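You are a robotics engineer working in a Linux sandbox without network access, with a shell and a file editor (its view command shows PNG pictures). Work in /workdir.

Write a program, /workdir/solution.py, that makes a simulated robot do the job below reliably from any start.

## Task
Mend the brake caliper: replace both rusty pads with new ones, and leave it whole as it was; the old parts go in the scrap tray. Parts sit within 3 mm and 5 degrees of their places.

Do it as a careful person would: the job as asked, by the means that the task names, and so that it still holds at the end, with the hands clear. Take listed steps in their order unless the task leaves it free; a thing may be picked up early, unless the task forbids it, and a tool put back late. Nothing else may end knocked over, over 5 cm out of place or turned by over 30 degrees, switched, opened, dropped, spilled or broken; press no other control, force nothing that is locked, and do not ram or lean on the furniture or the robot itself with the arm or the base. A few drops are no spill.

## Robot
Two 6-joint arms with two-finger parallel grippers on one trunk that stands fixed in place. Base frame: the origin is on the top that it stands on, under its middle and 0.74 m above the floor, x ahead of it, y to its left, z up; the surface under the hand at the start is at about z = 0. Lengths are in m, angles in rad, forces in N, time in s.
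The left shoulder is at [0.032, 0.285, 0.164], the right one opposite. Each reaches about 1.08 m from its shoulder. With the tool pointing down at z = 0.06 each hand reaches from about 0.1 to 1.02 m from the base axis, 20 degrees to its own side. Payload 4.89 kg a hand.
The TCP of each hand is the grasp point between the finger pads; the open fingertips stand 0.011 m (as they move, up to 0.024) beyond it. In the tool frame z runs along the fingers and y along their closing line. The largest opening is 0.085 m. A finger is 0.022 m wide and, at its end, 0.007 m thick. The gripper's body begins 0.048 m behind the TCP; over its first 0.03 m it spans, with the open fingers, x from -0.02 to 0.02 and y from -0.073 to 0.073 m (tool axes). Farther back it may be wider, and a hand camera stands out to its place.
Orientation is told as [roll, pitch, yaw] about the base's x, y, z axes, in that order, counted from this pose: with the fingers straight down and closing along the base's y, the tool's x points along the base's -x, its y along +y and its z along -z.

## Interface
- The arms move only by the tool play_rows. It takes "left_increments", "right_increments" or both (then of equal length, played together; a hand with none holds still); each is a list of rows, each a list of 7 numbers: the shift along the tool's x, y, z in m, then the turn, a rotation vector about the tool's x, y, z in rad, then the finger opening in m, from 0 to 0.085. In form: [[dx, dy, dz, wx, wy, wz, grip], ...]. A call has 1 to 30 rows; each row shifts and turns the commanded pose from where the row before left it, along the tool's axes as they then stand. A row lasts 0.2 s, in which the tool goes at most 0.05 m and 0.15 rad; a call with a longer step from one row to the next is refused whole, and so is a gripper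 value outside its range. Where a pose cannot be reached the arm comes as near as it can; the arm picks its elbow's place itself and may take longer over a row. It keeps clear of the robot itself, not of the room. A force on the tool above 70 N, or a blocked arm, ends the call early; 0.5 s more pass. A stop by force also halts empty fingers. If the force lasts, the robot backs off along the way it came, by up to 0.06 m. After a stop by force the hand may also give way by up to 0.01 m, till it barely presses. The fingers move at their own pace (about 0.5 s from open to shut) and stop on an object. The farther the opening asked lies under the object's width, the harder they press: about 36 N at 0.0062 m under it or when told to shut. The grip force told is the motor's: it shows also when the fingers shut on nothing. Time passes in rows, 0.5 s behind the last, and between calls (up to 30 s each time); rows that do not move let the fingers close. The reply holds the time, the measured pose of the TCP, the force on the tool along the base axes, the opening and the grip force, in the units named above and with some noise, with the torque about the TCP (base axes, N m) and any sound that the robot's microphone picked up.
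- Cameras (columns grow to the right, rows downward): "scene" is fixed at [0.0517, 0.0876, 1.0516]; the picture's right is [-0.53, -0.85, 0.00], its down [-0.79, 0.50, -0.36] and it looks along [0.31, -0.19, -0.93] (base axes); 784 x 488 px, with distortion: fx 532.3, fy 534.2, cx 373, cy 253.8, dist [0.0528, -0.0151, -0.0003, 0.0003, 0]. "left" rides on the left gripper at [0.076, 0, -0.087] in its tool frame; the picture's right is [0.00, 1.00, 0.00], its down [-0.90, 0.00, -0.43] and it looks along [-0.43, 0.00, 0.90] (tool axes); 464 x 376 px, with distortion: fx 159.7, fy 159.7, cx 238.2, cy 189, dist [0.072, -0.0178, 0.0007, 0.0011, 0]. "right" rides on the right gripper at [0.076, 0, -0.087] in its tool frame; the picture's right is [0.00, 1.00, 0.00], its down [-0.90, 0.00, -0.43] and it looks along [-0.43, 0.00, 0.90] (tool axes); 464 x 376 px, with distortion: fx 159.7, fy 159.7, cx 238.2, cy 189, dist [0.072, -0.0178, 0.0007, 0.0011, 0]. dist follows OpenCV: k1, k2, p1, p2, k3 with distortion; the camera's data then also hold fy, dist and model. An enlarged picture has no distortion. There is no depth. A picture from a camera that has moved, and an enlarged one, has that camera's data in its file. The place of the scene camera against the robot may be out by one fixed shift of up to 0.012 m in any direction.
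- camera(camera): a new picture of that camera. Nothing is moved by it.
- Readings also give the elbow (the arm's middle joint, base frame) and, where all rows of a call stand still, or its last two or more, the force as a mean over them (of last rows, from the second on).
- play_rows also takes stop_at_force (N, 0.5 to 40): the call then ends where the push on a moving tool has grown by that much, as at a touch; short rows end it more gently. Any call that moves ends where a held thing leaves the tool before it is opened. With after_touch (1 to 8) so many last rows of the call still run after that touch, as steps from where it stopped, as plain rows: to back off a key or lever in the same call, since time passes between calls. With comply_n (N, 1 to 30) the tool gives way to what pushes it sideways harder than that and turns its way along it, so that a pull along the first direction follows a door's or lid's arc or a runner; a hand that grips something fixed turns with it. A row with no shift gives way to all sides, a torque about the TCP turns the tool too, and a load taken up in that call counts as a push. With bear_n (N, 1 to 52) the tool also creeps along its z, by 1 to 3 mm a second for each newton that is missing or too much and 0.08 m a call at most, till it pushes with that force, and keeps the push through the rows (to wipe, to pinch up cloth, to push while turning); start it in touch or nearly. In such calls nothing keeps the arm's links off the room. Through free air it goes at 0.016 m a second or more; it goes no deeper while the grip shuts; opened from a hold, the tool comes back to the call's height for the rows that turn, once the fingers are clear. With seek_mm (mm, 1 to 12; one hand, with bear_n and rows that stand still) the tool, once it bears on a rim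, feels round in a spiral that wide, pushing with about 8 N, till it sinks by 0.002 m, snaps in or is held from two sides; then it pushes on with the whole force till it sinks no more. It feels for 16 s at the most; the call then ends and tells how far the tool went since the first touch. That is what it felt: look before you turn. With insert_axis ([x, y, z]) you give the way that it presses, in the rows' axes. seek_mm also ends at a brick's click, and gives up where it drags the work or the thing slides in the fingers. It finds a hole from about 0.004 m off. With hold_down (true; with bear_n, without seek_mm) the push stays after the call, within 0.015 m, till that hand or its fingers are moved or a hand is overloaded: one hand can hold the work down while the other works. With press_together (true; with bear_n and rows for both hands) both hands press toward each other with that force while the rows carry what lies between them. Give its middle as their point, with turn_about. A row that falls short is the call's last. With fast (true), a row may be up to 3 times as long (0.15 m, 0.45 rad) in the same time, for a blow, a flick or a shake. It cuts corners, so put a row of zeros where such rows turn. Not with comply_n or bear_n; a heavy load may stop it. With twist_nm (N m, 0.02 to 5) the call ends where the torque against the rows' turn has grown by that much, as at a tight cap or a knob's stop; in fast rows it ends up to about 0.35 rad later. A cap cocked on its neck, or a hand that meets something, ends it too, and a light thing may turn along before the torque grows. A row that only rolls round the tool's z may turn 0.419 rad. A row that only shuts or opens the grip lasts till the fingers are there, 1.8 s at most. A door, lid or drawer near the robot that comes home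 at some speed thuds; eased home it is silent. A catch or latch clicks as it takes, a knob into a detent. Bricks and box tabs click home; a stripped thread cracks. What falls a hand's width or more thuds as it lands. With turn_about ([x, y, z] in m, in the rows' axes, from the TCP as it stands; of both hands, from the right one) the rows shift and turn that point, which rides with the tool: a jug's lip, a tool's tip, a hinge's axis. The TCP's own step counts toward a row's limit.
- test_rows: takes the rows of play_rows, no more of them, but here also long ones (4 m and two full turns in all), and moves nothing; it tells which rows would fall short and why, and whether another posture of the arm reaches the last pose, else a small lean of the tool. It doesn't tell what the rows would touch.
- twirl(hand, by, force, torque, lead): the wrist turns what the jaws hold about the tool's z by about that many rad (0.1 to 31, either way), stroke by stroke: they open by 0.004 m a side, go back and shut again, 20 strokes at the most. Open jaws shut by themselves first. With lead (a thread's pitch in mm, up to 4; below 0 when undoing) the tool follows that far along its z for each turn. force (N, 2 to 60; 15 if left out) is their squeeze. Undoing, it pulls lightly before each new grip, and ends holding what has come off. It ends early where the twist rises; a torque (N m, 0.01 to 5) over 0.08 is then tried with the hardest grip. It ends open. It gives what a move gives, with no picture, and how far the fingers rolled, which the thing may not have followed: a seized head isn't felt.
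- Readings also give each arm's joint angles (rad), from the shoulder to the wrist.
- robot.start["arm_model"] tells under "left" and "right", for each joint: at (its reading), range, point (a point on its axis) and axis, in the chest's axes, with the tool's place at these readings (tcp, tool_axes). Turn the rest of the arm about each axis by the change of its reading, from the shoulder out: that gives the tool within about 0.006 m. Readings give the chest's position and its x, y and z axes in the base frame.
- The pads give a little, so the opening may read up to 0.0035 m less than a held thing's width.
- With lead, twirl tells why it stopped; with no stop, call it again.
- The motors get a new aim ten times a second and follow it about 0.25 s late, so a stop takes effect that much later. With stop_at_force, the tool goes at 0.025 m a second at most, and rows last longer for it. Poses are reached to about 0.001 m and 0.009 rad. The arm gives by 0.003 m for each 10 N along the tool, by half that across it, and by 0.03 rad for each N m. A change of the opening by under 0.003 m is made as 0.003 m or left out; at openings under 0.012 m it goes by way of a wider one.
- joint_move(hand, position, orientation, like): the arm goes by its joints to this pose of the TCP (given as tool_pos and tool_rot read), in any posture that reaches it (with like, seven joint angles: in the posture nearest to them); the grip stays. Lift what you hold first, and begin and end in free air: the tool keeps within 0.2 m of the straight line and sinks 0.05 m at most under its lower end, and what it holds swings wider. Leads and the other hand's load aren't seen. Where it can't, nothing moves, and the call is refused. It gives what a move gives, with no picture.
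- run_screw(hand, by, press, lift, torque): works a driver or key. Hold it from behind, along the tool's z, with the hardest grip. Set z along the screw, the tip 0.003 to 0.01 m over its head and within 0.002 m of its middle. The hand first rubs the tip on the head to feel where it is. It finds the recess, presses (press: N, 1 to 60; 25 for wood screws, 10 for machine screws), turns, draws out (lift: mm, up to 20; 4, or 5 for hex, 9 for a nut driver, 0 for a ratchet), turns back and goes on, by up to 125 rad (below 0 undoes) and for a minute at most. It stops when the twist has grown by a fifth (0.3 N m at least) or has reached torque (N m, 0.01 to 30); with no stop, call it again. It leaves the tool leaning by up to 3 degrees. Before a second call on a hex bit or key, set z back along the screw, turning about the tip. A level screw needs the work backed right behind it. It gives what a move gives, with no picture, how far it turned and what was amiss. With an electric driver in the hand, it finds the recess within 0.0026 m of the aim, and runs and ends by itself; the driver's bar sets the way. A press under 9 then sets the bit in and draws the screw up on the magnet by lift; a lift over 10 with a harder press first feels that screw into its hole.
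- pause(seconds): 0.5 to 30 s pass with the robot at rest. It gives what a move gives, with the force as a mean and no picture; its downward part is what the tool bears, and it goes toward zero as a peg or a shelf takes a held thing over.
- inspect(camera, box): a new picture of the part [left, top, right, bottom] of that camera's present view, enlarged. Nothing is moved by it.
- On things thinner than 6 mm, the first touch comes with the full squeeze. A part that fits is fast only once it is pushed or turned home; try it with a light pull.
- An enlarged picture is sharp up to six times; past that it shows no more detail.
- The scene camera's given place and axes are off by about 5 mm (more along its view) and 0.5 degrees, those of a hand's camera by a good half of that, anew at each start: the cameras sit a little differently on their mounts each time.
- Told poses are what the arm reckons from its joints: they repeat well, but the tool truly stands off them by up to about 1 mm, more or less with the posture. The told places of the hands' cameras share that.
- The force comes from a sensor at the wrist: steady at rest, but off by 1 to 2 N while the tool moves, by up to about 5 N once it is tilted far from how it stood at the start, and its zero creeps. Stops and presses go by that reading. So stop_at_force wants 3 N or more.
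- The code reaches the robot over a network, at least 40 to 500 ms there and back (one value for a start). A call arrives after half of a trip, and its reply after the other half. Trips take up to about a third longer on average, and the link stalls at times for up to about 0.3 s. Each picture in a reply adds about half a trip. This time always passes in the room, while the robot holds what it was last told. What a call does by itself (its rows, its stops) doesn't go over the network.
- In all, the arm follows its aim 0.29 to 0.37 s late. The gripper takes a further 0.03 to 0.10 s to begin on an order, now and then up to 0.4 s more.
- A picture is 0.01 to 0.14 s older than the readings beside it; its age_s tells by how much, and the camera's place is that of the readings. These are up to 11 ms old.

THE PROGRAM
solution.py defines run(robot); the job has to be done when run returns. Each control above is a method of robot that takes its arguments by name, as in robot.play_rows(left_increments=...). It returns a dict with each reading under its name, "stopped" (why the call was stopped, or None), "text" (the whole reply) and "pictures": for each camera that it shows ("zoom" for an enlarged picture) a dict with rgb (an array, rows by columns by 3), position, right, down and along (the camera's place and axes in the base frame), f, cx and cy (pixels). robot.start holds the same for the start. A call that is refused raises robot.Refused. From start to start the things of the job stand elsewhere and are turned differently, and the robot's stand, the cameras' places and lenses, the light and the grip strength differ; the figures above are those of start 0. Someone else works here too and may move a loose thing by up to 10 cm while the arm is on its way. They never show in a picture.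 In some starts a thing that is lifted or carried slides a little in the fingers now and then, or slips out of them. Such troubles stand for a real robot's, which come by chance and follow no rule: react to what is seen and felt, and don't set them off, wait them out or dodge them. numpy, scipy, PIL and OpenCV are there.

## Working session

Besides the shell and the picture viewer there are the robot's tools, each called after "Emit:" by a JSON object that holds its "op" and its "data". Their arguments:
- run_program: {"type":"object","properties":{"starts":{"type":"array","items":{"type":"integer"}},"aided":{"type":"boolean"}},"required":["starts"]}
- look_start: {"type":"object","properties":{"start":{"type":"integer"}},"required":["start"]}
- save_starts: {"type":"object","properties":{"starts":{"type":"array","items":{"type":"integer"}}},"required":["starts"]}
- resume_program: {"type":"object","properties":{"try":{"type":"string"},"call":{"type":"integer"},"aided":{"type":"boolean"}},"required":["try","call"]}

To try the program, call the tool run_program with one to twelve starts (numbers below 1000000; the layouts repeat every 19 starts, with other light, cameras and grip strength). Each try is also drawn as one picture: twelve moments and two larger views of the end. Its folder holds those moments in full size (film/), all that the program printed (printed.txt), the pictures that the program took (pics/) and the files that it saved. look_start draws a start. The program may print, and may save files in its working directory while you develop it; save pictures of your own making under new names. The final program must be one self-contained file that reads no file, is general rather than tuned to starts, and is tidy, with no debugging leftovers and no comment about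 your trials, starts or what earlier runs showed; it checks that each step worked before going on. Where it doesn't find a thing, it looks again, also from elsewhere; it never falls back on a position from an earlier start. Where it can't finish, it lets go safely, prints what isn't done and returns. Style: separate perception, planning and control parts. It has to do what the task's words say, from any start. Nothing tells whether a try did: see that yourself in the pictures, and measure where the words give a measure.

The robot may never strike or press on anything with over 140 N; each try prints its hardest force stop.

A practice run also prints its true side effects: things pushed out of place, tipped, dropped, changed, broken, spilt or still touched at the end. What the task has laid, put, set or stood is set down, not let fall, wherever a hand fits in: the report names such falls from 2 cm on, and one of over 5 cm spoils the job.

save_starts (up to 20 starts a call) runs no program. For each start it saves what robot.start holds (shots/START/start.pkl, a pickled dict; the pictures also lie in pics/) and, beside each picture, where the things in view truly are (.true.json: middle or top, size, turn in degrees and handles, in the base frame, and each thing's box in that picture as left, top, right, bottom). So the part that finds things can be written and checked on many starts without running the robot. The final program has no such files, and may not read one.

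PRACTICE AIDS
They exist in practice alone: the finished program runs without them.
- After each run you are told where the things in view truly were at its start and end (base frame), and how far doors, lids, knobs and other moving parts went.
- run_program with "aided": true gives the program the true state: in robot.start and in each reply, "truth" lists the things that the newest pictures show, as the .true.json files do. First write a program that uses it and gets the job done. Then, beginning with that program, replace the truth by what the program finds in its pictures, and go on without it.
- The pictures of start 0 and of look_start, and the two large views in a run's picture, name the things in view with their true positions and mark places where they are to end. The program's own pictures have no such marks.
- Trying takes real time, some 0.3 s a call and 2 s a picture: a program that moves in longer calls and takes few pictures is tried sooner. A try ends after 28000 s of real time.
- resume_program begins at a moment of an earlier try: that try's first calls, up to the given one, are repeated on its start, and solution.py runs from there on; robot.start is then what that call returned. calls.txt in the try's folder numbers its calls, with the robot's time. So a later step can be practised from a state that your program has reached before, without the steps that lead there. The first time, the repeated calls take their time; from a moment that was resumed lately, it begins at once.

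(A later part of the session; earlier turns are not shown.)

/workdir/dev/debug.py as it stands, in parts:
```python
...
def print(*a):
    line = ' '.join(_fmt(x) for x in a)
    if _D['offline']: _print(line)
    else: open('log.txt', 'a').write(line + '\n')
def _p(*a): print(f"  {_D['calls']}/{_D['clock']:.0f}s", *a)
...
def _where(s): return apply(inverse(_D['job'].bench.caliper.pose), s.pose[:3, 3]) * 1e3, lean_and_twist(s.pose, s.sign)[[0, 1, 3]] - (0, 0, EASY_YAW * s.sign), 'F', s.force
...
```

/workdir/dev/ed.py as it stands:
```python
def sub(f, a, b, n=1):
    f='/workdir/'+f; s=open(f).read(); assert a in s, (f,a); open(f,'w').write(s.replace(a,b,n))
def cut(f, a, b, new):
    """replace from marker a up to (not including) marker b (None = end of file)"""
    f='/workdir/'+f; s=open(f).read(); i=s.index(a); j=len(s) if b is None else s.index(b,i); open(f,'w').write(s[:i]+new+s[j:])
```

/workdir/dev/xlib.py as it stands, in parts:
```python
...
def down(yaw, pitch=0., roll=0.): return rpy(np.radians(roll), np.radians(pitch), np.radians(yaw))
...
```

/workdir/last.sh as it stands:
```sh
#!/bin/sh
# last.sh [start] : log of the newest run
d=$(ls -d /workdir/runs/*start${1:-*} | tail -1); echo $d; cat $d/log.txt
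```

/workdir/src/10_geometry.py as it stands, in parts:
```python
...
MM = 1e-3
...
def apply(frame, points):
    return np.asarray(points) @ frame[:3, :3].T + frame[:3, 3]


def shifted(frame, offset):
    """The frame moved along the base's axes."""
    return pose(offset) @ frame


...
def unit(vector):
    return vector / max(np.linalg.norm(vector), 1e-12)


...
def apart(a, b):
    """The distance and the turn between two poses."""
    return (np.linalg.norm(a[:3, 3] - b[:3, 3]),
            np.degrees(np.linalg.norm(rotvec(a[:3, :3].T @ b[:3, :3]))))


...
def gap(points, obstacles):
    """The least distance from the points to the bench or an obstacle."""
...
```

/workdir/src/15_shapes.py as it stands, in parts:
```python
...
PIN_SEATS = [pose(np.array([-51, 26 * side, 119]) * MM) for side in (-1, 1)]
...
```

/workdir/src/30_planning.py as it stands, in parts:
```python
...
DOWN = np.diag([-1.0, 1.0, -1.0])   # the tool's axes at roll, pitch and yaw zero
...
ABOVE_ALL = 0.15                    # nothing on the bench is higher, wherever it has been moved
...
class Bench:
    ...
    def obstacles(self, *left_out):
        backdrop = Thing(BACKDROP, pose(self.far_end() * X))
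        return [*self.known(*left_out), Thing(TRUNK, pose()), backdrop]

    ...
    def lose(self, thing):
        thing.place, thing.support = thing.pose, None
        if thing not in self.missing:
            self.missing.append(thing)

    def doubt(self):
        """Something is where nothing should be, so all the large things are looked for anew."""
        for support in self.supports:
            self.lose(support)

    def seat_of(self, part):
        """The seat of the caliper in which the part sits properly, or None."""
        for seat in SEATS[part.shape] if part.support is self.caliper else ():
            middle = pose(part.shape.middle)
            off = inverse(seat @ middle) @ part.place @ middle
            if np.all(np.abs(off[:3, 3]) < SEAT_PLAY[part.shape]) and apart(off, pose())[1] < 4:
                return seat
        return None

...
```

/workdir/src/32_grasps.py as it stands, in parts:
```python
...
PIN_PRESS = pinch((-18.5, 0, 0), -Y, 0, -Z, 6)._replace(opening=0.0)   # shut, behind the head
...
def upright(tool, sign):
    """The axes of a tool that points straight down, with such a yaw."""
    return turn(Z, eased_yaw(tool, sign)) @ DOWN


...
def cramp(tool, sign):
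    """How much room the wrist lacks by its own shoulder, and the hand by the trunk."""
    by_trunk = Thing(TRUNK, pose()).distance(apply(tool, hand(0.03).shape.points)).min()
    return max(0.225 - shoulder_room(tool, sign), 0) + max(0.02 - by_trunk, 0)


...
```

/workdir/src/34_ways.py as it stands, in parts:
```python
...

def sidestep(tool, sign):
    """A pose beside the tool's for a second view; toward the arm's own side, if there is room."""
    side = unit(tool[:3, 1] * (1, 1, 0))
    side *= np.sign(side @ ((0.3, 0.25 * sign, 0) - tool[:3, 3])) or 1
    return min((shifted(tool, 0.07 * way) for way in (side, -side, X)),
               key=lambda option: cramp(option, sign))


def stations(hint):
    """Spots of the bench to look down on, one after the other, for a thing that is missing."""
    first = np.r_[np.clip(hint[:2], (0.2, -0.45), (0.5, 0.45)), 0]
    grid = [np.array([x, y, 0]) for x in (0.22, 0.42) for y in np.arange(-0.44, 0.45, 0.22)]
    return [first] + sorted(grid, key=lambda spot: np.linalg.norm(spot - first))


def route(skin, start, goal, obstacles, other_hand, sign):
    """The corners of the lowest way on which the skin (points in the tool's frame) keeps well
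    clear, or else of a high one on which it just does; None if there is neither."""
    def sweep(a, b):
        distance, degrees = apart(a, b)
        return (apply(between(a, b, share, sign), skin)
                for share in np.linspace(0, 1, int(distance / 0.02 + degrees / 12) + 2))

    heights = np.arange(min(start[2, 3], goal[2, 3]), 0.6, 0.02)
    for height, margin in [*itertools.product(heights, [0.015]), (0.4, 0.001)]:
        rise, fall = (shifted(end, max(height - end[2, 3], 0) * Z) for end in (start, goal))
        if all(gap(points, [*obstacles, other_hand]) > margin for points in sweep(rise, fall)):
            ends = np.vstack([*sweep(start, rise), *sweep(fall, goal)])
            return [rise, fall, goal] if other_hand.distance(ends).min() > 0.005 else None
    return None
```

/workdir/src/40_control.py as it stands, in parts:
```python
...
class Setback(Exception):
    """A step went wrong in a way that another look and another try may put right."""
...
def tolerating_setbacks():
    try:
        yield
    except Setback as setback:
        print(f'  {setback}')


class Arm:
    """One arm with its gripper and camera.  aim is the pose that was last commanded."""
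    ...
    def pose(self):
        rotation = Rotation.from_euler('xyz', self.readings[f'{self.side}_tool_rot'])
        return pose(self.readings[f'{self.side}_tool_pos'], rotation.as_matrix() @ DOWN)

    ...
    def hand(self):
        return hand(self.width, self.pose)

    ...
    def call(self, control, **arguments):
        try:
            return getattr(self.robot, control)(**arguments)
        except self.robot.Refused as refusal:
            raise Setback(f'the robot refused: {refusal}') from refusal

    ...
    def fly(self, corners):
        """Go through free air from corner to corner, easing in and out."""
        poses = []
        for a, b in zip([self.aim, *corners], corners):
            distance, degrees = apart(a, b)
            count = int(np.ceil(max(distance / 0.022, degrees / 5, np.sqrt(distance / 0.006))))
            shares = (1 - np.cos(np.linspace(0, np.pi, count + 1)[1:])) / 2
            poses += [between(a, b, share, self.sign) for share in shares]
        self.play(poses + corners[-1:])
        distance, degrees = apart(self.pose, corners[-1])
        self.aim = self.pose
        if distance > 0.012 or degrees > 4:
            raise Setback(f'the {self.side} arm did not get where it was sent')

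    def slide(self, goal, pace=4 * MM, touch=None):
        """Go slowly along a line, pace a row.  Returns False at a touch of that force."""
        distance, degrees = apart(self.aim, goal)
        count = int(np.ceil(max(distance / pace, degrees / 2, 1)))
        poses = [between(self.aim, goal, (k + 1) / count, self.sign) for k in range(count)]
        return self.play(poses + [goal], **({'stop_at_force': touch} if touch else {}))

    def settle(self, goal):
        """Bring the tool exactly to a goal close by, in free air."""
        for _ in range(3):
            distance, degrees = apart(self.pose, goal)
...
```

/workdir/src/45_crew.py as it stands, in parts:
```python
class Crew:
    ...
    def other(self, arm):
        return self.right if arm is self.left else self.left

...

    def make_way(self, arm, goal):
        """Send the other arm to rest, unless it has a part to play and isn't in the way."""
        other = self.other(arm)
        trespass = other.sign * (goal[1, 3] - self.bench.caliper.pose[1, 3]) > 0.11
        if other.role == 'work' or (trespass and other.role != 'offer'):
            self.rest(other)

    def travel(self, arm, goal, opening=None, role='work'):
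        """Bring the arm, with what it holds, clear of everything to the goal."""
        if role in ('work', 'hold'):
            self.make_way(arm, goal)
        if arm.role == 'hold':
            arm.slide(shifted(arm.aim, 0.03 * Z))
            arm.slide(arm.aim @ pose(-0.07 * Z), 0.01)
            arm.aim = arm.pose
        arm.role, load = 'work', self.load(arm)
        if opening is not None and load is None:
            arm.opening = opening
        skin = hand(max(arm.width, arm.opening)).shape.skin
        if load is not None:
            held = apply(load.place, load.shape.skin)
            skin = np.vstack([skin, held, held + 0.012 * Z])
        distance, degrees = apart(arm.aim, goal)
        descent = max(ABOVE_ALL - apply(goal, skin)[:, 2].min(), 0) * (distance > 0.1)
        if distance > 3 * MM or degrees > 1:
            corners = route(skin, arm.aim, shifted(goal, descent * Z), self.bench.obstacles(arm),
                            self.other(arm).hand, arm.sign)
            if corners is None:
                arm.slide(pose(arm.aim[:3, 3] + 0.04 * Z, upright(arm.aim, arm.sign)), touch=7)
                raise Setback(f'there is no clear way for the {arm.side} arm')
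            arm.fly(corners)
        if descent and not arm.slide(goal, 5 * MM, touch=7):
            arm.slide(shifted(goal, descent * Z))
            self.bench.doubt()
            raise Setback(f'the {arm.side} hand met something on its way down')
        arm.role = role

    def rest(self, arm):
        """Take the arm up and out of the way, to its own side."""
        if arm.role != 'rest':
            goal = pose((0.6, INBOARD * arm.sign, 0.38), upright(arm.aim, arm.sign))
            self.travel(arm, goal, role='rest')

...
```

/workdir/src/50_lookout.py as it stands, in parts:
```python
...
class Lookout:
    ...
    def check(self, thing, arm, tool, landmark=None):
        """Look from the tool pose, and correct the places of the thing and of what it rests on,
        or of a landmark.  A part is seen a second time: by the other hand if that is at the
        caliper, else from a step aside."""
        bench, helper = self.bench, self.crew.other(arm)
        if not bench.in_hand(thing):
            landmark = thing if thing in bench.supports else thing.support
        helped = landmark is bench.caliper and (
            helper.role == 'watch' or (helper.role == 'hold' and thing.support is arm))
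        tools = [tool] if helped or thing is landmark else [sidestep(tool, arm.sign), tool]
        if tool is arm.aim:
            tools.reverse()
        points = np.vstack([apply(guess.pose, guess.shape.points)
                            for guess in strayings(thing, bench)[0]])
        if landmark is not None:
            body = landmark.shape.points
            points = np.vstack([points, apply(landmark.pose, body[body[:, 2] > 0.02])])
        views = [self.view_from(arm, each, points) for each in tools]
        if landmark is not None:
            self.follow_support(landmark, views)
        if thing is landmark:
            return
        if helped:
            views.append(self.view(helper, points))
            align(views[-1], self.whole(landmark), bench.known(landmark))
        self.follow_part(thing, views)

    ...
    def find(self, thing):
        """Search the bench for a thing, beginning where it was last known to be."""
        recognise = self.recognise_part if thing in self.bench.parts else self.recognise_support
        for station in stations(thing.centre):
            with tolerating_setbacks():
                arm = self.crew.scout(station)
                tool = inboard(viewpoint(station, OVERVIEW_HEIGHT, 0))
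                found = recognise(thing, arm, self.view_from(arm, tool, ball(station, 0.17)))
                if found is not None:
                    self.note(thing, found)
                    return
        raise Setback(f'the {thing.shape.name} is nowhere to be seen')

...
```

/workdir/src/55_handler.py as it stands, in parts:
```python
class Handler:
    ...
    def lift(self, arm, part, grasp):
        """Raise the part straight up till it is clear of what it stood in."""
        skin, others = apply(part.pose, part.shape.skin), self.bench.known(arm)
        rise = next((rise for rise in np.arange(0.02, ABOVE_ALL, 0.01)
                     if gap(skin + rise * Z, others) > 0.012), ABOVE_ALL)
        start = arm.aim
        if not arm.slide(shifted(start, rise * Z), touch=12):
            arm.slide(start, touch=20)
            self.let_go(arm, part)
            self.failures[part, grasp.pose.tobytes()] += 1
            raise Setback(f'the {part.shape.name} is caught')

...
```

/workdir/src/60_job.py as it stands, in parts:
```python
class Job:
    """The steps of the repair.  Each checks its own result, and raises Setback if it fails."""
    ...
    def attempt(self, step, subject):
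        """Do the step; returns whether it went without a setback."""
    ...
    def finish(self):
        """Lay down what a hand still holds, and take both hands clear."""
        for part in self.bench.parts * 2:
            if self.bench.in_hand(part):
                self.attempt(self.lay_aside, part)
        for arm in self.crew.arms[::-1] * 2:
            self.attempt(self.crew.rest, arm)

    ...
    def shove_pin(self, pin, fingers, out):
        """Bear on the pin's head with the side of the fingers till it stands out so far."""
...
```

```bash
cd /workdir && python -c "
import pickle; print([k for k in pickle.load(open('shots/0/start.pkl','rb')) if 'right' in k])"; cat > /tmp/e.py <<'E'
from ed import *
cut('src/34_ways.py', 'def sidestep(', 'def stations(', '''def sidestep(skin, tool, obstacles, sign):
    """A free pose beside the tool's for a second view, if possible toward the arm's own side."""
    side = unit(tool[:3, 1] * (1, 1, 0))
    side *= np.sign(side @ ((0.3, 0.25 * sign, 0) - tool[:3, 3])) or 1
    options = [shifted(tool, 0.07 * way + rise * Z)
               for way in (side, -side, X) for rise in np.arange(0, ABOVE_ALL, 0.02)]
    options.sort(key=lambda option: cramp(option, sign))
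    return next((option for option in options if gap(apply(option, skin), obstacles) > 0.012), tool)


''')
cut('src/34_ways.py', '    heights = np.arange(', '    for height, margin', '''    if gap(apply(goal, skin), obstacles) < -MM:
        return None
    heights = np.arange(min(start[2, 3], goal[2, 3]), 0.6, 0.02)
''')
sub('src/34_ways.py', "return [rise, fall, goal] if", "return (rise, fall) if")
sub('src/34_ways.py', '"""The corners of the lowest way on which the skin (points in the tool\'s frame) keeps well\n    clear,', '"""The two corners of the lowest way on which the skin (points in the tool\'s frame) keeps\n    well clear,')
cut('src/45_crew.py', "        arm.role, load = 'work'", '    def rest(', '''        arm.role = 'work'
        if opening is not None and self.load(arm) is None:
            arm.opening = opening
        distance, degrees = apart(arm.aim, goal)
        if distance > 3 * MM or degrees > 1:
            self.cross(arm, goal, from_above=distance > 0.1)
        arm.role = role

    def cross(self, arm, goal, from_above):
        """Go up, across and down.  Low over the bench, the hand feels its way."""
        skin = self.skin(arm)
        low = max(ABOVE_ALL - apply(goal, skin)[:, 2].min(), 0)
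        corners = route(skin, arm.aim, shifted(goal, low * from_above * Z),
                        self.bench.obstacles(arm), self.other(arm).hand, arm.sign)
        if corners is None:
            arm.slide(pose(arm.aim[:3, 3] + 0.04 * Z, upright(arm.aim, arm.sign)), touch=7)
            raise Setback(f'there is no clear way for the {arm.side} arm')
        descent = min(low, (corners[1] - goal)[2, 3])
        arm.fly([*corners, shifted(goal, descent * Z)])
        if descent > MM and not arm.slide(goal, 5 * MM, touch=7):
            arm.slide(shifted(goal, descent * Z))
            self.bench.doubt(self.bench.supports)
            raise Setback(f'the {arm.side} hand met something on its way down')

''')
sub('src/45_crew.py', "    def make_way(", '''    def skin(self, arm):
        """Points on the hand and on its load, which may have slid, in the tool's frame."""
        patches, load = [hand(max(arm.width, arm.opening)).shape.skin], self.load(arm)
        if load is not None:
            patches += [apply(load.place, load.shape.skin) + slip * Z for slip in (0, 0.012)]
        return np.vstack(patches)

    def make_way(''')
cut('src/30_planning.py', "    def doubt(", "    def seat_of(", '''    def doubt(self, things):
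        """Something is where nothing should be, so these things are to be looked for anew."""
        for thing in things:
            self.lose(thing)

''')
sub('src/50_lookout.py', """        tools = [tool] if helped or thing is landmark else [sidestep(tool, arm.sign), tool]
        if tool is arm.aim:
            tools.reverse()
""", """        tools = [tool]
        if not helped and thing is not landmark:
            aside = sidestep(self.crew.skin(arm), tool, [*bench.obstacles(arm), helper.hand], arm.sign)
            tools = [tool, aside] if tool is arm.aim else [aside, tool]
""")
cut('src/40_control.py', "        distance, degrees = apart(self.pose, corners[-1])", "    def slide(", '''        distance, degrees = apart(self.pose, corners[-1])
        if distance > 4 * MM or degrees > 1:
            self.stay()
        self.aim = self.pose
        if distance > 0.012 or degrees > 4:
            raise Setback(f'the {self.side} arm did not get where it was sent')

    def stay(self):
        """Command the very pose that the arm has, in place of one that it did not reach."""
        position, orientation, joints = (list(self.readings[f'{self.side}_{name}'])
                                         for name in ('tool_pos', 'tool_rot', 'joint angles'))
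        self.readings.update(self.call('joint_move', hand=self.side, position=position,
                                       orientation=orientation, like=joints))

''')
sub('src/40_control.py', "            self.stay()\n", "            with tolerating_setbacks():\n                self.stay()\n")
sub('src/55_handler.py', "            raise Setback(f'the {part.shape.name} is caught')", "            self.bench.doubt([part, *self.bench.pins])\n            raise Setback(f'the {part.shape.name} is caught')")
E
PYTHONPATH=dev python /tmp/e.py
cat > dev/x_t.py <<'E'
def _main(robot):
    job = Job(robot); b = job.bench; arm = job.crew.right; left = job.crew.left
    for t in b.supports: job.attempt(job.lookout.find, t)
    job.attempt(job.survey, None)
    job.attempt(arm.fly, [pose((0.2, -0.2, 0.3), DOWN), pose((0.12, -0.27, 0.2), DOWN)]); _p('at', arm.pose[:3, 3] * 1e3)
    job.attempt(arm.fly, [pose((0.3, -0.2, 0.3), DOWN)]); _p('at', arm.pose[:3, 3] * 1e3)
    pin = b.pins[1]
    job.attempt(job.draw, pin)
    job.attempt(lambda _: None, None)
    seat = b.caliper.pose @ PIN_SEATS[1]; x = seat[:3, 0]
    def haul(s, goal):
        for steps in ([1.5] * 16, [5] * 9, [1.5] * 12):
            log = []
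            for d in steps:
                arm.slide(shifted(arm.aim, d * MM * x))
                log.append(f'{-69.5 - _where(arm)[0][0]:.0f}:{-arm.force @ x:.0f}/{left.force @ x:.0f}')
                if -arm.force @ x > 40: break
            _p('prof', *log, left.force)
    Arm.haul = haul
    job.shove_pin(pin, PIN_PRESS, 0)
    job.finish(); print('end')
E
./build.sh dev dev/x_t.py
```

```text
['right_tool_pos', 'right_tool_rot', 'right_contact_force', 'right_wrist_torque', 'right_gripper_width', 'right_grip_force', 'right_joint angles', 'right_elbow']
```

Emit:
{"op": "run_program", "data": {"starts": [313], "aided": true}}

```text
start 313: the program ran to its end; ended at 227 s after 115 calls; force stops 0; side effects: none; picture: runs/033_start313/film.png
truly, at the start (base frame, m): new blue pad middle [0.379, -0.304, 0.054], turned -78.0 degrees; new blue pad middle [0.323, -0.316, 0.054], turned 102.0 degrees; anti-rattle plate middle [0.38, -0.11, 0.123], turned -90.0 degrees; retaining pin middle [0.374, -0.084, 0.119], turned -90.0 degrees; retaining pin middle [0.374, -0.136, 0.119], turned -90.0 degrees; rusty pad middle [0.403, -0.11, 0.096], turned -90.0 degrees; rusty pad middle [0.357, -0.11, 0.096], turned 90.0 degrees; scrap tray inside top [0.365, 0.145, 0.004], turned -90.0 degrees; leaflet middle [0.646, -0.019, 0.133], turned -87.0 degrees; four-piston caliper middle [0.38, -0.11, 0.065], turned -90.0 degrees; scrap tray middle [0.365, 0.145, 0.014], turned -90.0 degrees; pad stand middle [0.351, -0.31, 0.017], turned -78.0 degrees
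truly, at the end (base frame, m): new blue pad middle [0.379, -0.304, 0.054], turned -78.0 degrees; new blue pad middle [0.323, -0.316, 0.054], turned 102.0 degrees; anti-rattle plate middle [0.385, -0.11, 0.123], turned -89.0 degrees; retaining pin middle [0.379, -0.084, 0.12], turned -89.0 degrees; retaining pin middle [0.379, -0.136, 0.119], turned -89.0 degrees; rusty pad middle [0.408, -0.11, 0.096], turned -89.0 degrees; rusty pad middle [0.362, -0.11, 0.096], turned 91.0 degrees; scrap tray inside top [0.365, 0.145, 0.004], turned -90.0 degrees; leaflet middle [0.646, -0.019, 0.133], turned -87.0 degrees; four-piston caliper middle [0.385, -0.11, 0.065], turned -89.0 degrees; pad stand middle [0.351, -0.31, 0.017], turned -78.0 degrees
end
```

```bash
cd /workdir && ./last.sh | sed -n '/mount/,$p' | grep -vE "FLY [vf\[]|mount|jaws" | cut -c1-260
```

```text
  23/52s fit caliper v1 0.74/0.47 [386.1 -108.8 0] [0 0 0] err [6.1 1.2 -0.5] y-90 t0
  33/78s at [122.2 -267.5 201.8]
  34/81s at [300 -199.8 299.6]
  38/96s touch left [424.1 -33.3 136.2] F [1.2 -0.8 1.1]
  48/115s fit caliper v2 0.92/0.95 [380.3 -110 0] [0 0 0] err [0.3 0 -0.5] y-90 t0
  48/115s fit pin v2 0.82/0.73 [-50.8 25.9 119.3] [0 0.8 0.3] err [0 0.1 -0.3] y-90 t90
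  55/132s haul [-0.1 0.3 -0.1] w12.0 [-131.4 25.7 138.4] [-0.4 -1.1 179.9] F [14.9 0.1 0.5]
  63/143s fit caliper v2 0.94/0.94 [380.2 -109.9 0] [0 0 0] err [0.2 0.1 -0.5] y-90 t0
  63/143s fit pin v2 0.77/0.79 [-126.2 25.9 117.8] [0 -0.8 0.1] err [-0.6 0.1 -0.6] y-90 t91
  84/174s prof 75:16/-2 74:17/-1 72:16/-1 70:16/-1 68:16/-1 67:16/-0 66:17/-0 65:18/-0 63:17/-0 61:16/-0 60:17/0 59:18/0 58:18/0 56:18/1 53:17/1 52:17/1 [1 -0.8 45.7]
  93/188s prof 48:18/1 43:18/2 37:16/2 33:18/2 28:18/2 22:17/2 17:18/2 13:19/2 8:18/2 [2.1 -1 45.8]
  105/202s prof 6:19/2 5:19/3 3:18/3 2:19/3 -0:19/3 -1:19/3 -2:19/3 -2:23/3 -3:27/4 -4:30/6 -5:29/10 -5:34/10 [10.2 -1.4 44.7]
  111/211s fit caliper v2 0.90/0.96 [385.2 -110 0] [0 0 0.7] err [0.2 0 -0.5] y-89 t0
  111/211s fit pin v2 0.73/0.63 [-50.3 26 119.5] [0 1.7 0.1] err [0.1 0 -1.8] y-89 t91
end
  115/227s END cpu 11s wall 283s
```

```bash
cd /workdir && ls && wc -l src/*.py && cat src/40_control.py
```

```text
bak
build.sh
dev
last.sh
lg.sh
mont.py
pics
resume.sh
runs
shots
show_truth.py
solution.py
src
start0
steps.sh
  204 src/10_geometry.py
  103 src/15_shapes.py
  265 src/20_vision.py
  148 src/25_search.py
  157 src/30_planning.py
  207 src/32_grasps.py
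   54 src/34_ways.py
  197 src/40_control.py
   99 src/45_crew.py
  214 src/50_lookout.py
  134 src/55_handler.py
  207 src/60_job.py
 1989 total
# ==========================================================================================
# Control: moving one arm, and both without getting in each other's way
# ==========================================================================================

EMPTY = 0.9 * MM   # fingers that shut this far hold nothing


class Setback(Exception):
    """A step went wrong in a way that another look and another try may put right."""


@contextlib.contextmanager
def tolerating_setbacks():
    try:
        yield
    except Setback as setback:
        print(f'  {setback}')


class Arm:
    """One arm with its gripper and camera.  aim is the pose that was last commanded."""

    def __init__(self, robot, side, readings):
        self.robot, self.side, self.readings = robot, side, readings
        self.sign = 1 if side == 'left' else -1
        self.lens = Lens()
        self.role = 'work'
        self.gripping = False
        self.opening = min(self.width, WIDEST)
        self.aim = self.pose

    @property
    def pose(self):
        rotation = Rotation.from_euler('xyz', self.readings[f'{self.side}_tool_rot'])
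        return pose(self.readings[f'{self.side}_tool_pos'], rotation.as_matrix() @ DOWN)

    @property
    def force(self):
        return np.array(self.readings[f'{self.side}_contact_force'])

    @property
    def width(self):
        return self.readings[f'{self.side}_gripper_width']

    @property
    def hand(self):
        return hand(self.width, self.pose)

    def increments(self, poses):
        """The rows that lead through the poses.  Each makes up for the rounding of the last."""
        rows, reached = [], self.aim
        for goal in poses:
            step = inverse(reached) @ goal
            row = np.r_[step[:3, 3].round(4), rotvec(step[:3, :3]).round(3)]
            rows.append([*row.tolist(), float(self.opening)])
            reached = reached @ nudge(row)
        return {f'{self.side}_increments': rows}

    def call(self, control, **arguments):
        try:
            return getattr(self.robot, control)(**arguments)
        except self.robot.Refused as refusal:
            raise Setback(f'the robot refused: {refusal}') from refusal

    def play(self, poses, **options):
        """Run through the poses, a row for each.  Returns False if a touch ended the move."""
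        for first in range(0, len(poses), 30):
            part = poses[first:first + 30]
            reply = self.call('play_rows', **self.increments(part), **options)
            self.readings.update(reply)
            self.aim = self.pose if reply['stopped'] else part[-1]
            if reply['stopped'] and 'as much as was asked' not in reply['stopped']:
                raise Setback(f'the {self.side} arm {reply["stopped"]}')
            if self.gripping and self.width < EMPTY:
                raise Setback(f'the {self.side} hand has lost what it held')
            if reply['stopped']:
                return False
        return True

    def reaches(self, goals):
        """Whether the arm could go through these poses from where it is."""
        poses = [between(a, b, share, self.sign)
                 for a, b in zip([self.aim, *goals], goals) for share in (0.5, 1)]
        return 'short' not in self.call('test_rows', **self.increments(poses))['text']

    def fly(self, corners):
        """Go through free air from corner to corner, easing in and out."""
        poses = []
        for a, b in zip([self.aim, *corners], corners):
            distance, degrees = apart(a, b)
            count = int(np.ceil(max(distance / 0.022, degrees / 5, np.sqrt(distance / 0.006))))
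            shares = (1 - np.cos(np.linspace(0, np.pi, count + 1)[1:])) / 2
            poses += [between(a, b, share, self.sign) for share in shares]
        self.play(poses + corners[-1:])
        distance, degrees = apart(self.pose, corners[-1])
        if distance > 4 * MM or degrees > 1:
            with tolerating_setbacks():
                self.stay()
        self.aim = self.pose
        if distance > 0.012 or degrees > 4:
            raise Setback(f'the {self.side} arm did not get where it was sent')

    def stay(self):
        """Command the very pose that the arm has, in place of one that it did not reach."""
        position, orientation, joints = (list(self.readings[f'{self.side}_{name}'])
                                         for name in ('tool_pos', 'tool_rot', 'joint angles'))
        self.readings.update(self.call('joint_move', hand=self.side, position=position,
                                       orientation=orientation, like=joints))

    def slide(self, goal, pace=4 * MM, touch=None):
        """Go slowly along a line, pace a row.  Returns False at a touch of that force."""
        distance, degrees = apart(self.aim, goal)
        count = int(np.ceil(max(distance / pace, degrees / 2, 1)))
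        poses = [between(self.aim, goal, (k + 1) / count, self.sign) for k in range(count)]
        return self.play(poses + [goal], **({'stop_at_force': touch} if touch else {}))

    def settle(self, goal):
        """Bring the tool exactly to a goal close by, in free air."""
        for _ in range(3):
            distance, degrees = apart(self.pose, goal)
            self.aim = self.pose
            if distance < 0.45 * MM and degrees < 0.3:
                return
            self.slide(goal)

    def feel_way(self, goal, axes):
        """Go to the goal against the last of the axes; after a touch, try again a little aside
        along the other two.  Returns whether the tool got there."""
        out = axes[:, 2]
        for aside in [(0, 0), (1, 0), (-1, 0), (0, 1.6), (0, -1.6), (2, 0), (-2, 0), (0, 3), (0, -3)]:
            trial = shifted(goal, axes[:, :2] @ aside * MM)
            if any(aside):
                short = (self.pose - goal)[:3, 3] @ out
                self.slide(shifted(self.aim, 3 * MM * out))
                self.settle(shifted(trial, (short + 3 * MM) * out))
            if self.slide(trial, 1.5 * MM, touch=5):
                return True
        return False

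    def haul(self, goal):
        """Bring the tool to the goal against a steady drag, under which the arm gives.  It stops
        where the drag grows."""
        for stroke, touch in [(0.012, 28)] + 3 * [(0.1, 13)]:
            lack = (goal - self.pose)[:3, 3]
            step = unit(lack) * min(np.linalg.norm(lack), stroke)
            if np.linalg.norm(lack) < 0.9 * MM or not self.slide(shifted(self.aim, step), touch=touch):
                return

    def wriggle(self, frame, length):
        """Pull slowly against the frame's x while rocking about it, which eases a tight fit."""
        tool = inverse(frame) @ self.aim
        self.play([frame @ pose(-way * X, turn(X, 10 - 2.5 * abs(row % 8 - 4))) @ tool
                   for row, way in enumerate(np.arange(0, length, 0.15 * MM))])

    def centre_in_play(self, way):
        """Feel how far the held thing lets the tool go along a line, and stay halfway."""
        self.ease()
        start, ends = self.aim, []
        for side in (1, -1):
            self.slide(shifted(start, 7 * MM * side * way), MM, touch=6)
            ends.append((self.pose - start)[:3, 3] @ way)
            self.slide(start)
        self.slide(shifted(start, np.clip(np.mean(ends), -2.5 * MM, 2.5 * MM) * way), MM)

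    def set_opening(self, opening):
        self.opening, self.gripping = opening, False
        self.play([self.aim] * 3)
        self.gripping = opening == 0 and self.width > EMPTY

    def ease(self, force=(0, 0, 0)):
        """Give way, while in contact, till the tool feels that force and no other."""
        for _ in range(4):
            excess = self.force - force
            if np.linalg.norm(excess) < 2.5:
                return
            self.slide(shifted(self.aim, excess * 0.18 * MM), 2 * MM)

    def hold_down(self, force):
        """Press straight down on what the fingertips touch, and keep the push."""
        self.ease(force * Z)
        self.play([self.aim] * 4, bear_n=force, hold_down=True,
                  insert_axis=(-self.aim[2, :3]).tolist())

    def photograph(self, points):
        """An enlarged picture that takes in the points."""
        whole = self.robot.start['pictures'][self.side]
        size = np.array(whole['rgb'].shape[1::-1])
        local = apply(inverse(self.pose @ CAMERA), points)
        flat = local[:, :2] / np.maximum(local[:, 2:], 0.02)
        bend = 1 + whole['dist'][0] * np.minimum(np.sum(flat ** 2, axis=1, keepdims=True), 1)
        pixels = np.clip(flat * bend * whole['f'] + [whole['cx'], whole['cy']], 0, size)
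        half = size / 2 * np.clip(1.2 * max(np.ptp(pixels, axis=0) / size), 1 / 6, 1)
        middle = np.clip((pixels.min(0) + pixels.max(0)) / 2, half, size - half)
        window = np.r_[middle - half, middle + half].round().astype(int).tolist()
        return self.call('inspect', camera=self.side, box=window)['pictures']['zoom']
```

```bash
cd /workdir && cat src/60_job.py
```

```text
class Job:
    """The steps of the repair.  Each checks its own result, and raises Setback if it fails."""

    TRIES = 8

    def __init__(self, robot):
        self.bench = Bench()
        self.crew = Crew(robot, self.bench)
        self.lookout = Lookout(self.bench, self.crew)
        self.handler = Handler(self.bench, self.crew, self.lookout)
        self.uncalibrated = [self.crew.left, self.crew.right]
        self.tries = collections.Counter()

    def mend(self):
        """Do step after step till a last look finds nothing left to do; False if tries run out."""
        steps = {'find': self.lookout.find, 'survey': self.survey, 'draw': self.draw,
                 'lay aside': self.lay_aside, 'scrap': self.scrap, 'seat': self.seat,
                 'insert': self.insert, 'push home': self.push_home, 'review': self.review}
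        while True:
            action, thing = next_step(self.bench) or ('review', self.bench.caliper)
            if self.uncalibrated and action != 'find':
                action, thing = 'survey', self.bench.caliper
            self.tries[action, thing] += 1
            if self.tries[action, thing] > self.TRIES:
                return False
            print(f'{action}: {thing.shape.name}')
            if self.attempt(steps[action], thing) and action == 'review':
                if not self.bench.undone():
                    return True

    def attempt(self, step, subject):
        """Do the step; returns whether it went without a setback."""
        with tolerating_setbacks():
            step(subject)
            return True
        for part in filter(self.bench.in_hand, self.bench.parts):
            with tolerating_setbacks():
                self.handler.take_stock(part.support, part)
        return False

    def finish(self):
        """Lay down what a hand still holds, and take both hands clear."""
        for part in self.bench.parts * 2:
            if self.bench.in_hand(part):
                self.attempt(self.lay_aside, part)
        for arm in self.crew.arms[::-1] * 2:
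            self.attempt(self.crew.rest, arm)

    def survey(self, _):
        while self.uncalibrated:
            self.lookout.calibrate(self.uncalibrated[0])
            self.uncalibrated.pop(0)

    def review(self, _):
        """Look once more at every part."""
        for pad in self.bench.rusty_pads:
            self.lookout.inspect(pad, self.crew.left)
        self.look_over_caliper()

    def look_over_caliper(self):
        bench, crew = self.bench, self.crew
        crew.post_watch(crew.left)
        self.lookout.inspect(bench.caliper, crew.right)
        for part in bench.held_by(bench.caliper):
            self.lookout.check(part, crew.right, crew.right.aim)

    # ----- the plate and the pads -----

    def lay_aside(self, part):
        """Put the part on the bench."""
        crew = self.crew
        crew.rest(crew.left)
        arm, goal = self.handler.fetch(part, bench_goals(self.bench, part), [crew.right, crew.left])
        self.handler.set_down(arm, part, goal)
        self.lookout.check(part, arm, arm.aim)

    def scrap(self, pad):
        """Lay the pad in the tray, as that stands when the hand has got there."""
        arm, _ = self.handler.fetch(pad, tray_goals(self.bench, pad), self.crew.arms)
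        self.lookout.inspect(self.bench.tray, arm)
        arm, goal = self.handler.fetch(pad, tray_goals(self.bench, pad), self.crew.arms)
        self.handler.set_down(arm, pad, goal)
        self.lookout.inspect(pad, arm)

    def present(self, part, arms):
        """Bring the part before a free seat, and see how it lies in the fingers.  Returns the arm
        and the seat's pose."""
        caliper = self.bench.caliper
        before = caliper.pose
        arm, goal = self.handler.fetch(part, seat_goals(self.bench, part), arms)
        seat, first = inverse(before) @ goal.rest, way_in(part.shape)[0]
        self.crew.travel(arm, caliper.pose @ seat @ first @ inverse(part.place))
        if part.shape is not PIN:
            self.crew.post_watch(self.crew.other(arm))
        held = part.place
        self.lookout.check(part, arm, arm.aim, caliper)
        slip, swing = apart(inverse(held), inverse(part.place))
        if slip > 8 * MM or swing > 10:
            raise Setback(f'the {part.shape.name} has shifted in the fingers')
        arm.settle(caliper.pose @ seat @ first @ inverse(part.place))
        return arm, caliper.pose @ seat

    def seat(self, part):
        """Put a new pad or the plate into the caliper."""
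        crew = self.crew
        if part.support is not crew.left:
            crew.post_watch(crew.left)
        arm, seat = self.present(part, [crew.right, crew.left])
        self.feed(arm, part, seat)
        arm.slide(shifted(arm.aim, (seat - part.pose)[2, 3] * Z - 0.01 * Z), 1.5 * MM, touch=7)
        self.handler.leave(arm, part, seat)

    def feed(self, arm, part, seat):
        """Lead the part along its way in.  Where it runs against something, try a little to the
        side; if that is no use, take it out again."""
        tools = [seat @ place @ inverse(part.place) for place in way_in(part.shape)]
        axes = seat[:3, :3] @ turn(Y, -90 * (part.shape is PIN))
        for index, tool in enumerate(tools[1:]):
            if not arm.feel_way(tool, axes):
                for passed in tools[index::-1]:
                    arm.slide(passed, touch=15)
                raise Setback(f'the {part.shape.name} does not go in')

    # ----- the pins -----

    def draw(self, pin):
        """Pull the pin back till it is clear of the pads, and leave it in its boss.  A pin that
        is too tight for a plain pull is rocked out till the fingers can get before its head."""
        out = self.bench.drawn(pin)
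        if out > PIN_NECK:
            self.shove_pin(pin, PIN_FORK, PIN_DRAWN)
            return
        with self.pinching(pin) as (arm, seat):
            if self.tries['draw', pin] > 1:
                arm.wriggle(seat, PIN_NECK + 0.012 - out)
            else:
                arm.haul(seat @ pose(-PIN_DRAWN * X) @ inverse(pin.place))

    def insert(self, pin):
        """Put a pin that has come out back into a boss."""
        arms = [self.crew.right]
        _, goal = self.handler.fetch(pin, seat_goals(self.bench, pin), arms)
        self.crew.hold_caliper(inverse(self.bench.caliper.pose) @ goal.rest)
        arm, seat = self.present(pin, arms)
        self.feed(arm, pin, seat)
        with tolerating_setbacks():
            arm.haul(seat @ pose((0.008 - PIN_DRAWN) * X) @ inverse(pin.place))
        self.handler.leave(arm, pin, levelled(pin, seat))

    def push_home(self, pin):
        """Thread the pin through the pads, and press its head against the boss."""
        if self.bench.drawn(pin) > PIN_THREADED:
            with self.pinching(pin) as (arm, seat):
                arm.haul(seat @ pose(-PIN_GUIDED * X) @ inverse(pin.place))
                arm.centre_in_play(Z)
                arm.haul(shifted(arm.pose, (stand_out(pin, seat) - PIN_THREADED / 2) * seat[:3, 0]))
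        self.shove_pin(pin, PIN_PRESS, -1.2 * MM)
        if not self.bench.is_done(pin):
            self.look_over_caliper()
            raise Setback('the pin has not gone home')

    def secure(self, pin):
        """Have the caliper held for work on a pin in its boss.  Returns that boss's seat."""
        boss = self.bench.boss_of(pin)
        if boss is None:
            raise Setback('the pin is not in its boss')
        self.crew.hold_caliper(boss)
        return boss

    @contextlib.contextmanager
    def pinching(self, pin):
        """Hold the pin level in a boss for a while; gives the arm and the seat's pose.  The head
        may slip through the fingers meanwhile, so a look tells how far the pin has gone."""
        arm, boss = self.crew.right, self.secure(pin)
        if pin.support is not arm:
            self.handler.grip(arm, pin, PIN_GRASP)
        seat = self.bench.caliper.pose @ boss
        with tolerating_setbacks():
            arm.slide(levelled(pin, seat) @ inverse(pin.place), 2 * MM)
            yield arm, seat
        self.handler.leave(arm, pin, levelled(pin, seat))

    def shove_pin(self, pin, fingers, out):
        """Bear on the pin's head with the side of the fingers till it stands out so far."""
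        arm, seat = self.crew.right, self.bench.caliper.pose @ self.secure(pin)
        onward = np.sign(stand_out(pin, seat) - out) * seat[:3, 0]
        contact = pose(pin.pose[:3, 3], seat[:3, :3]) @ fingers.pose
        beside = shifted(contact, -4 * MM * onward)
        self.crew.travel(arm, shifted(beside, HOVER * Z), fingers.opening)
        if arm.slide(beside, touch=5):
            arm.set_opening(fingers.width)
            arm.slide(shifted(contact, 3 * MM * onward), 2 * MM)
            arm.slide(shifted(levelled(pin, seat) @ fingers.pose, 4 * MM * onward), 2 * MM)
            arm.haul(seat @ pose(-out * X) @ fingers.pose)
            arm.slide(shifted(arm.pose, -4 * MM * onward))
            arm.set_opening(fingers.opening)
        arm.slide(shifted(arm.aim, HOVER * Z), 6 * MM)
        self.lookout.check(pin, arm, arm.aim)


def run(robot):
    job = Job(robot)
    mended = job.mend()
    job.finish()
    for part in job.bench.undone():
        print(f'Not done: a {part.shape.name} is not in its place.')
    print('The caliper is mended.' if mended else 'The job could not be finished and checked.')
```

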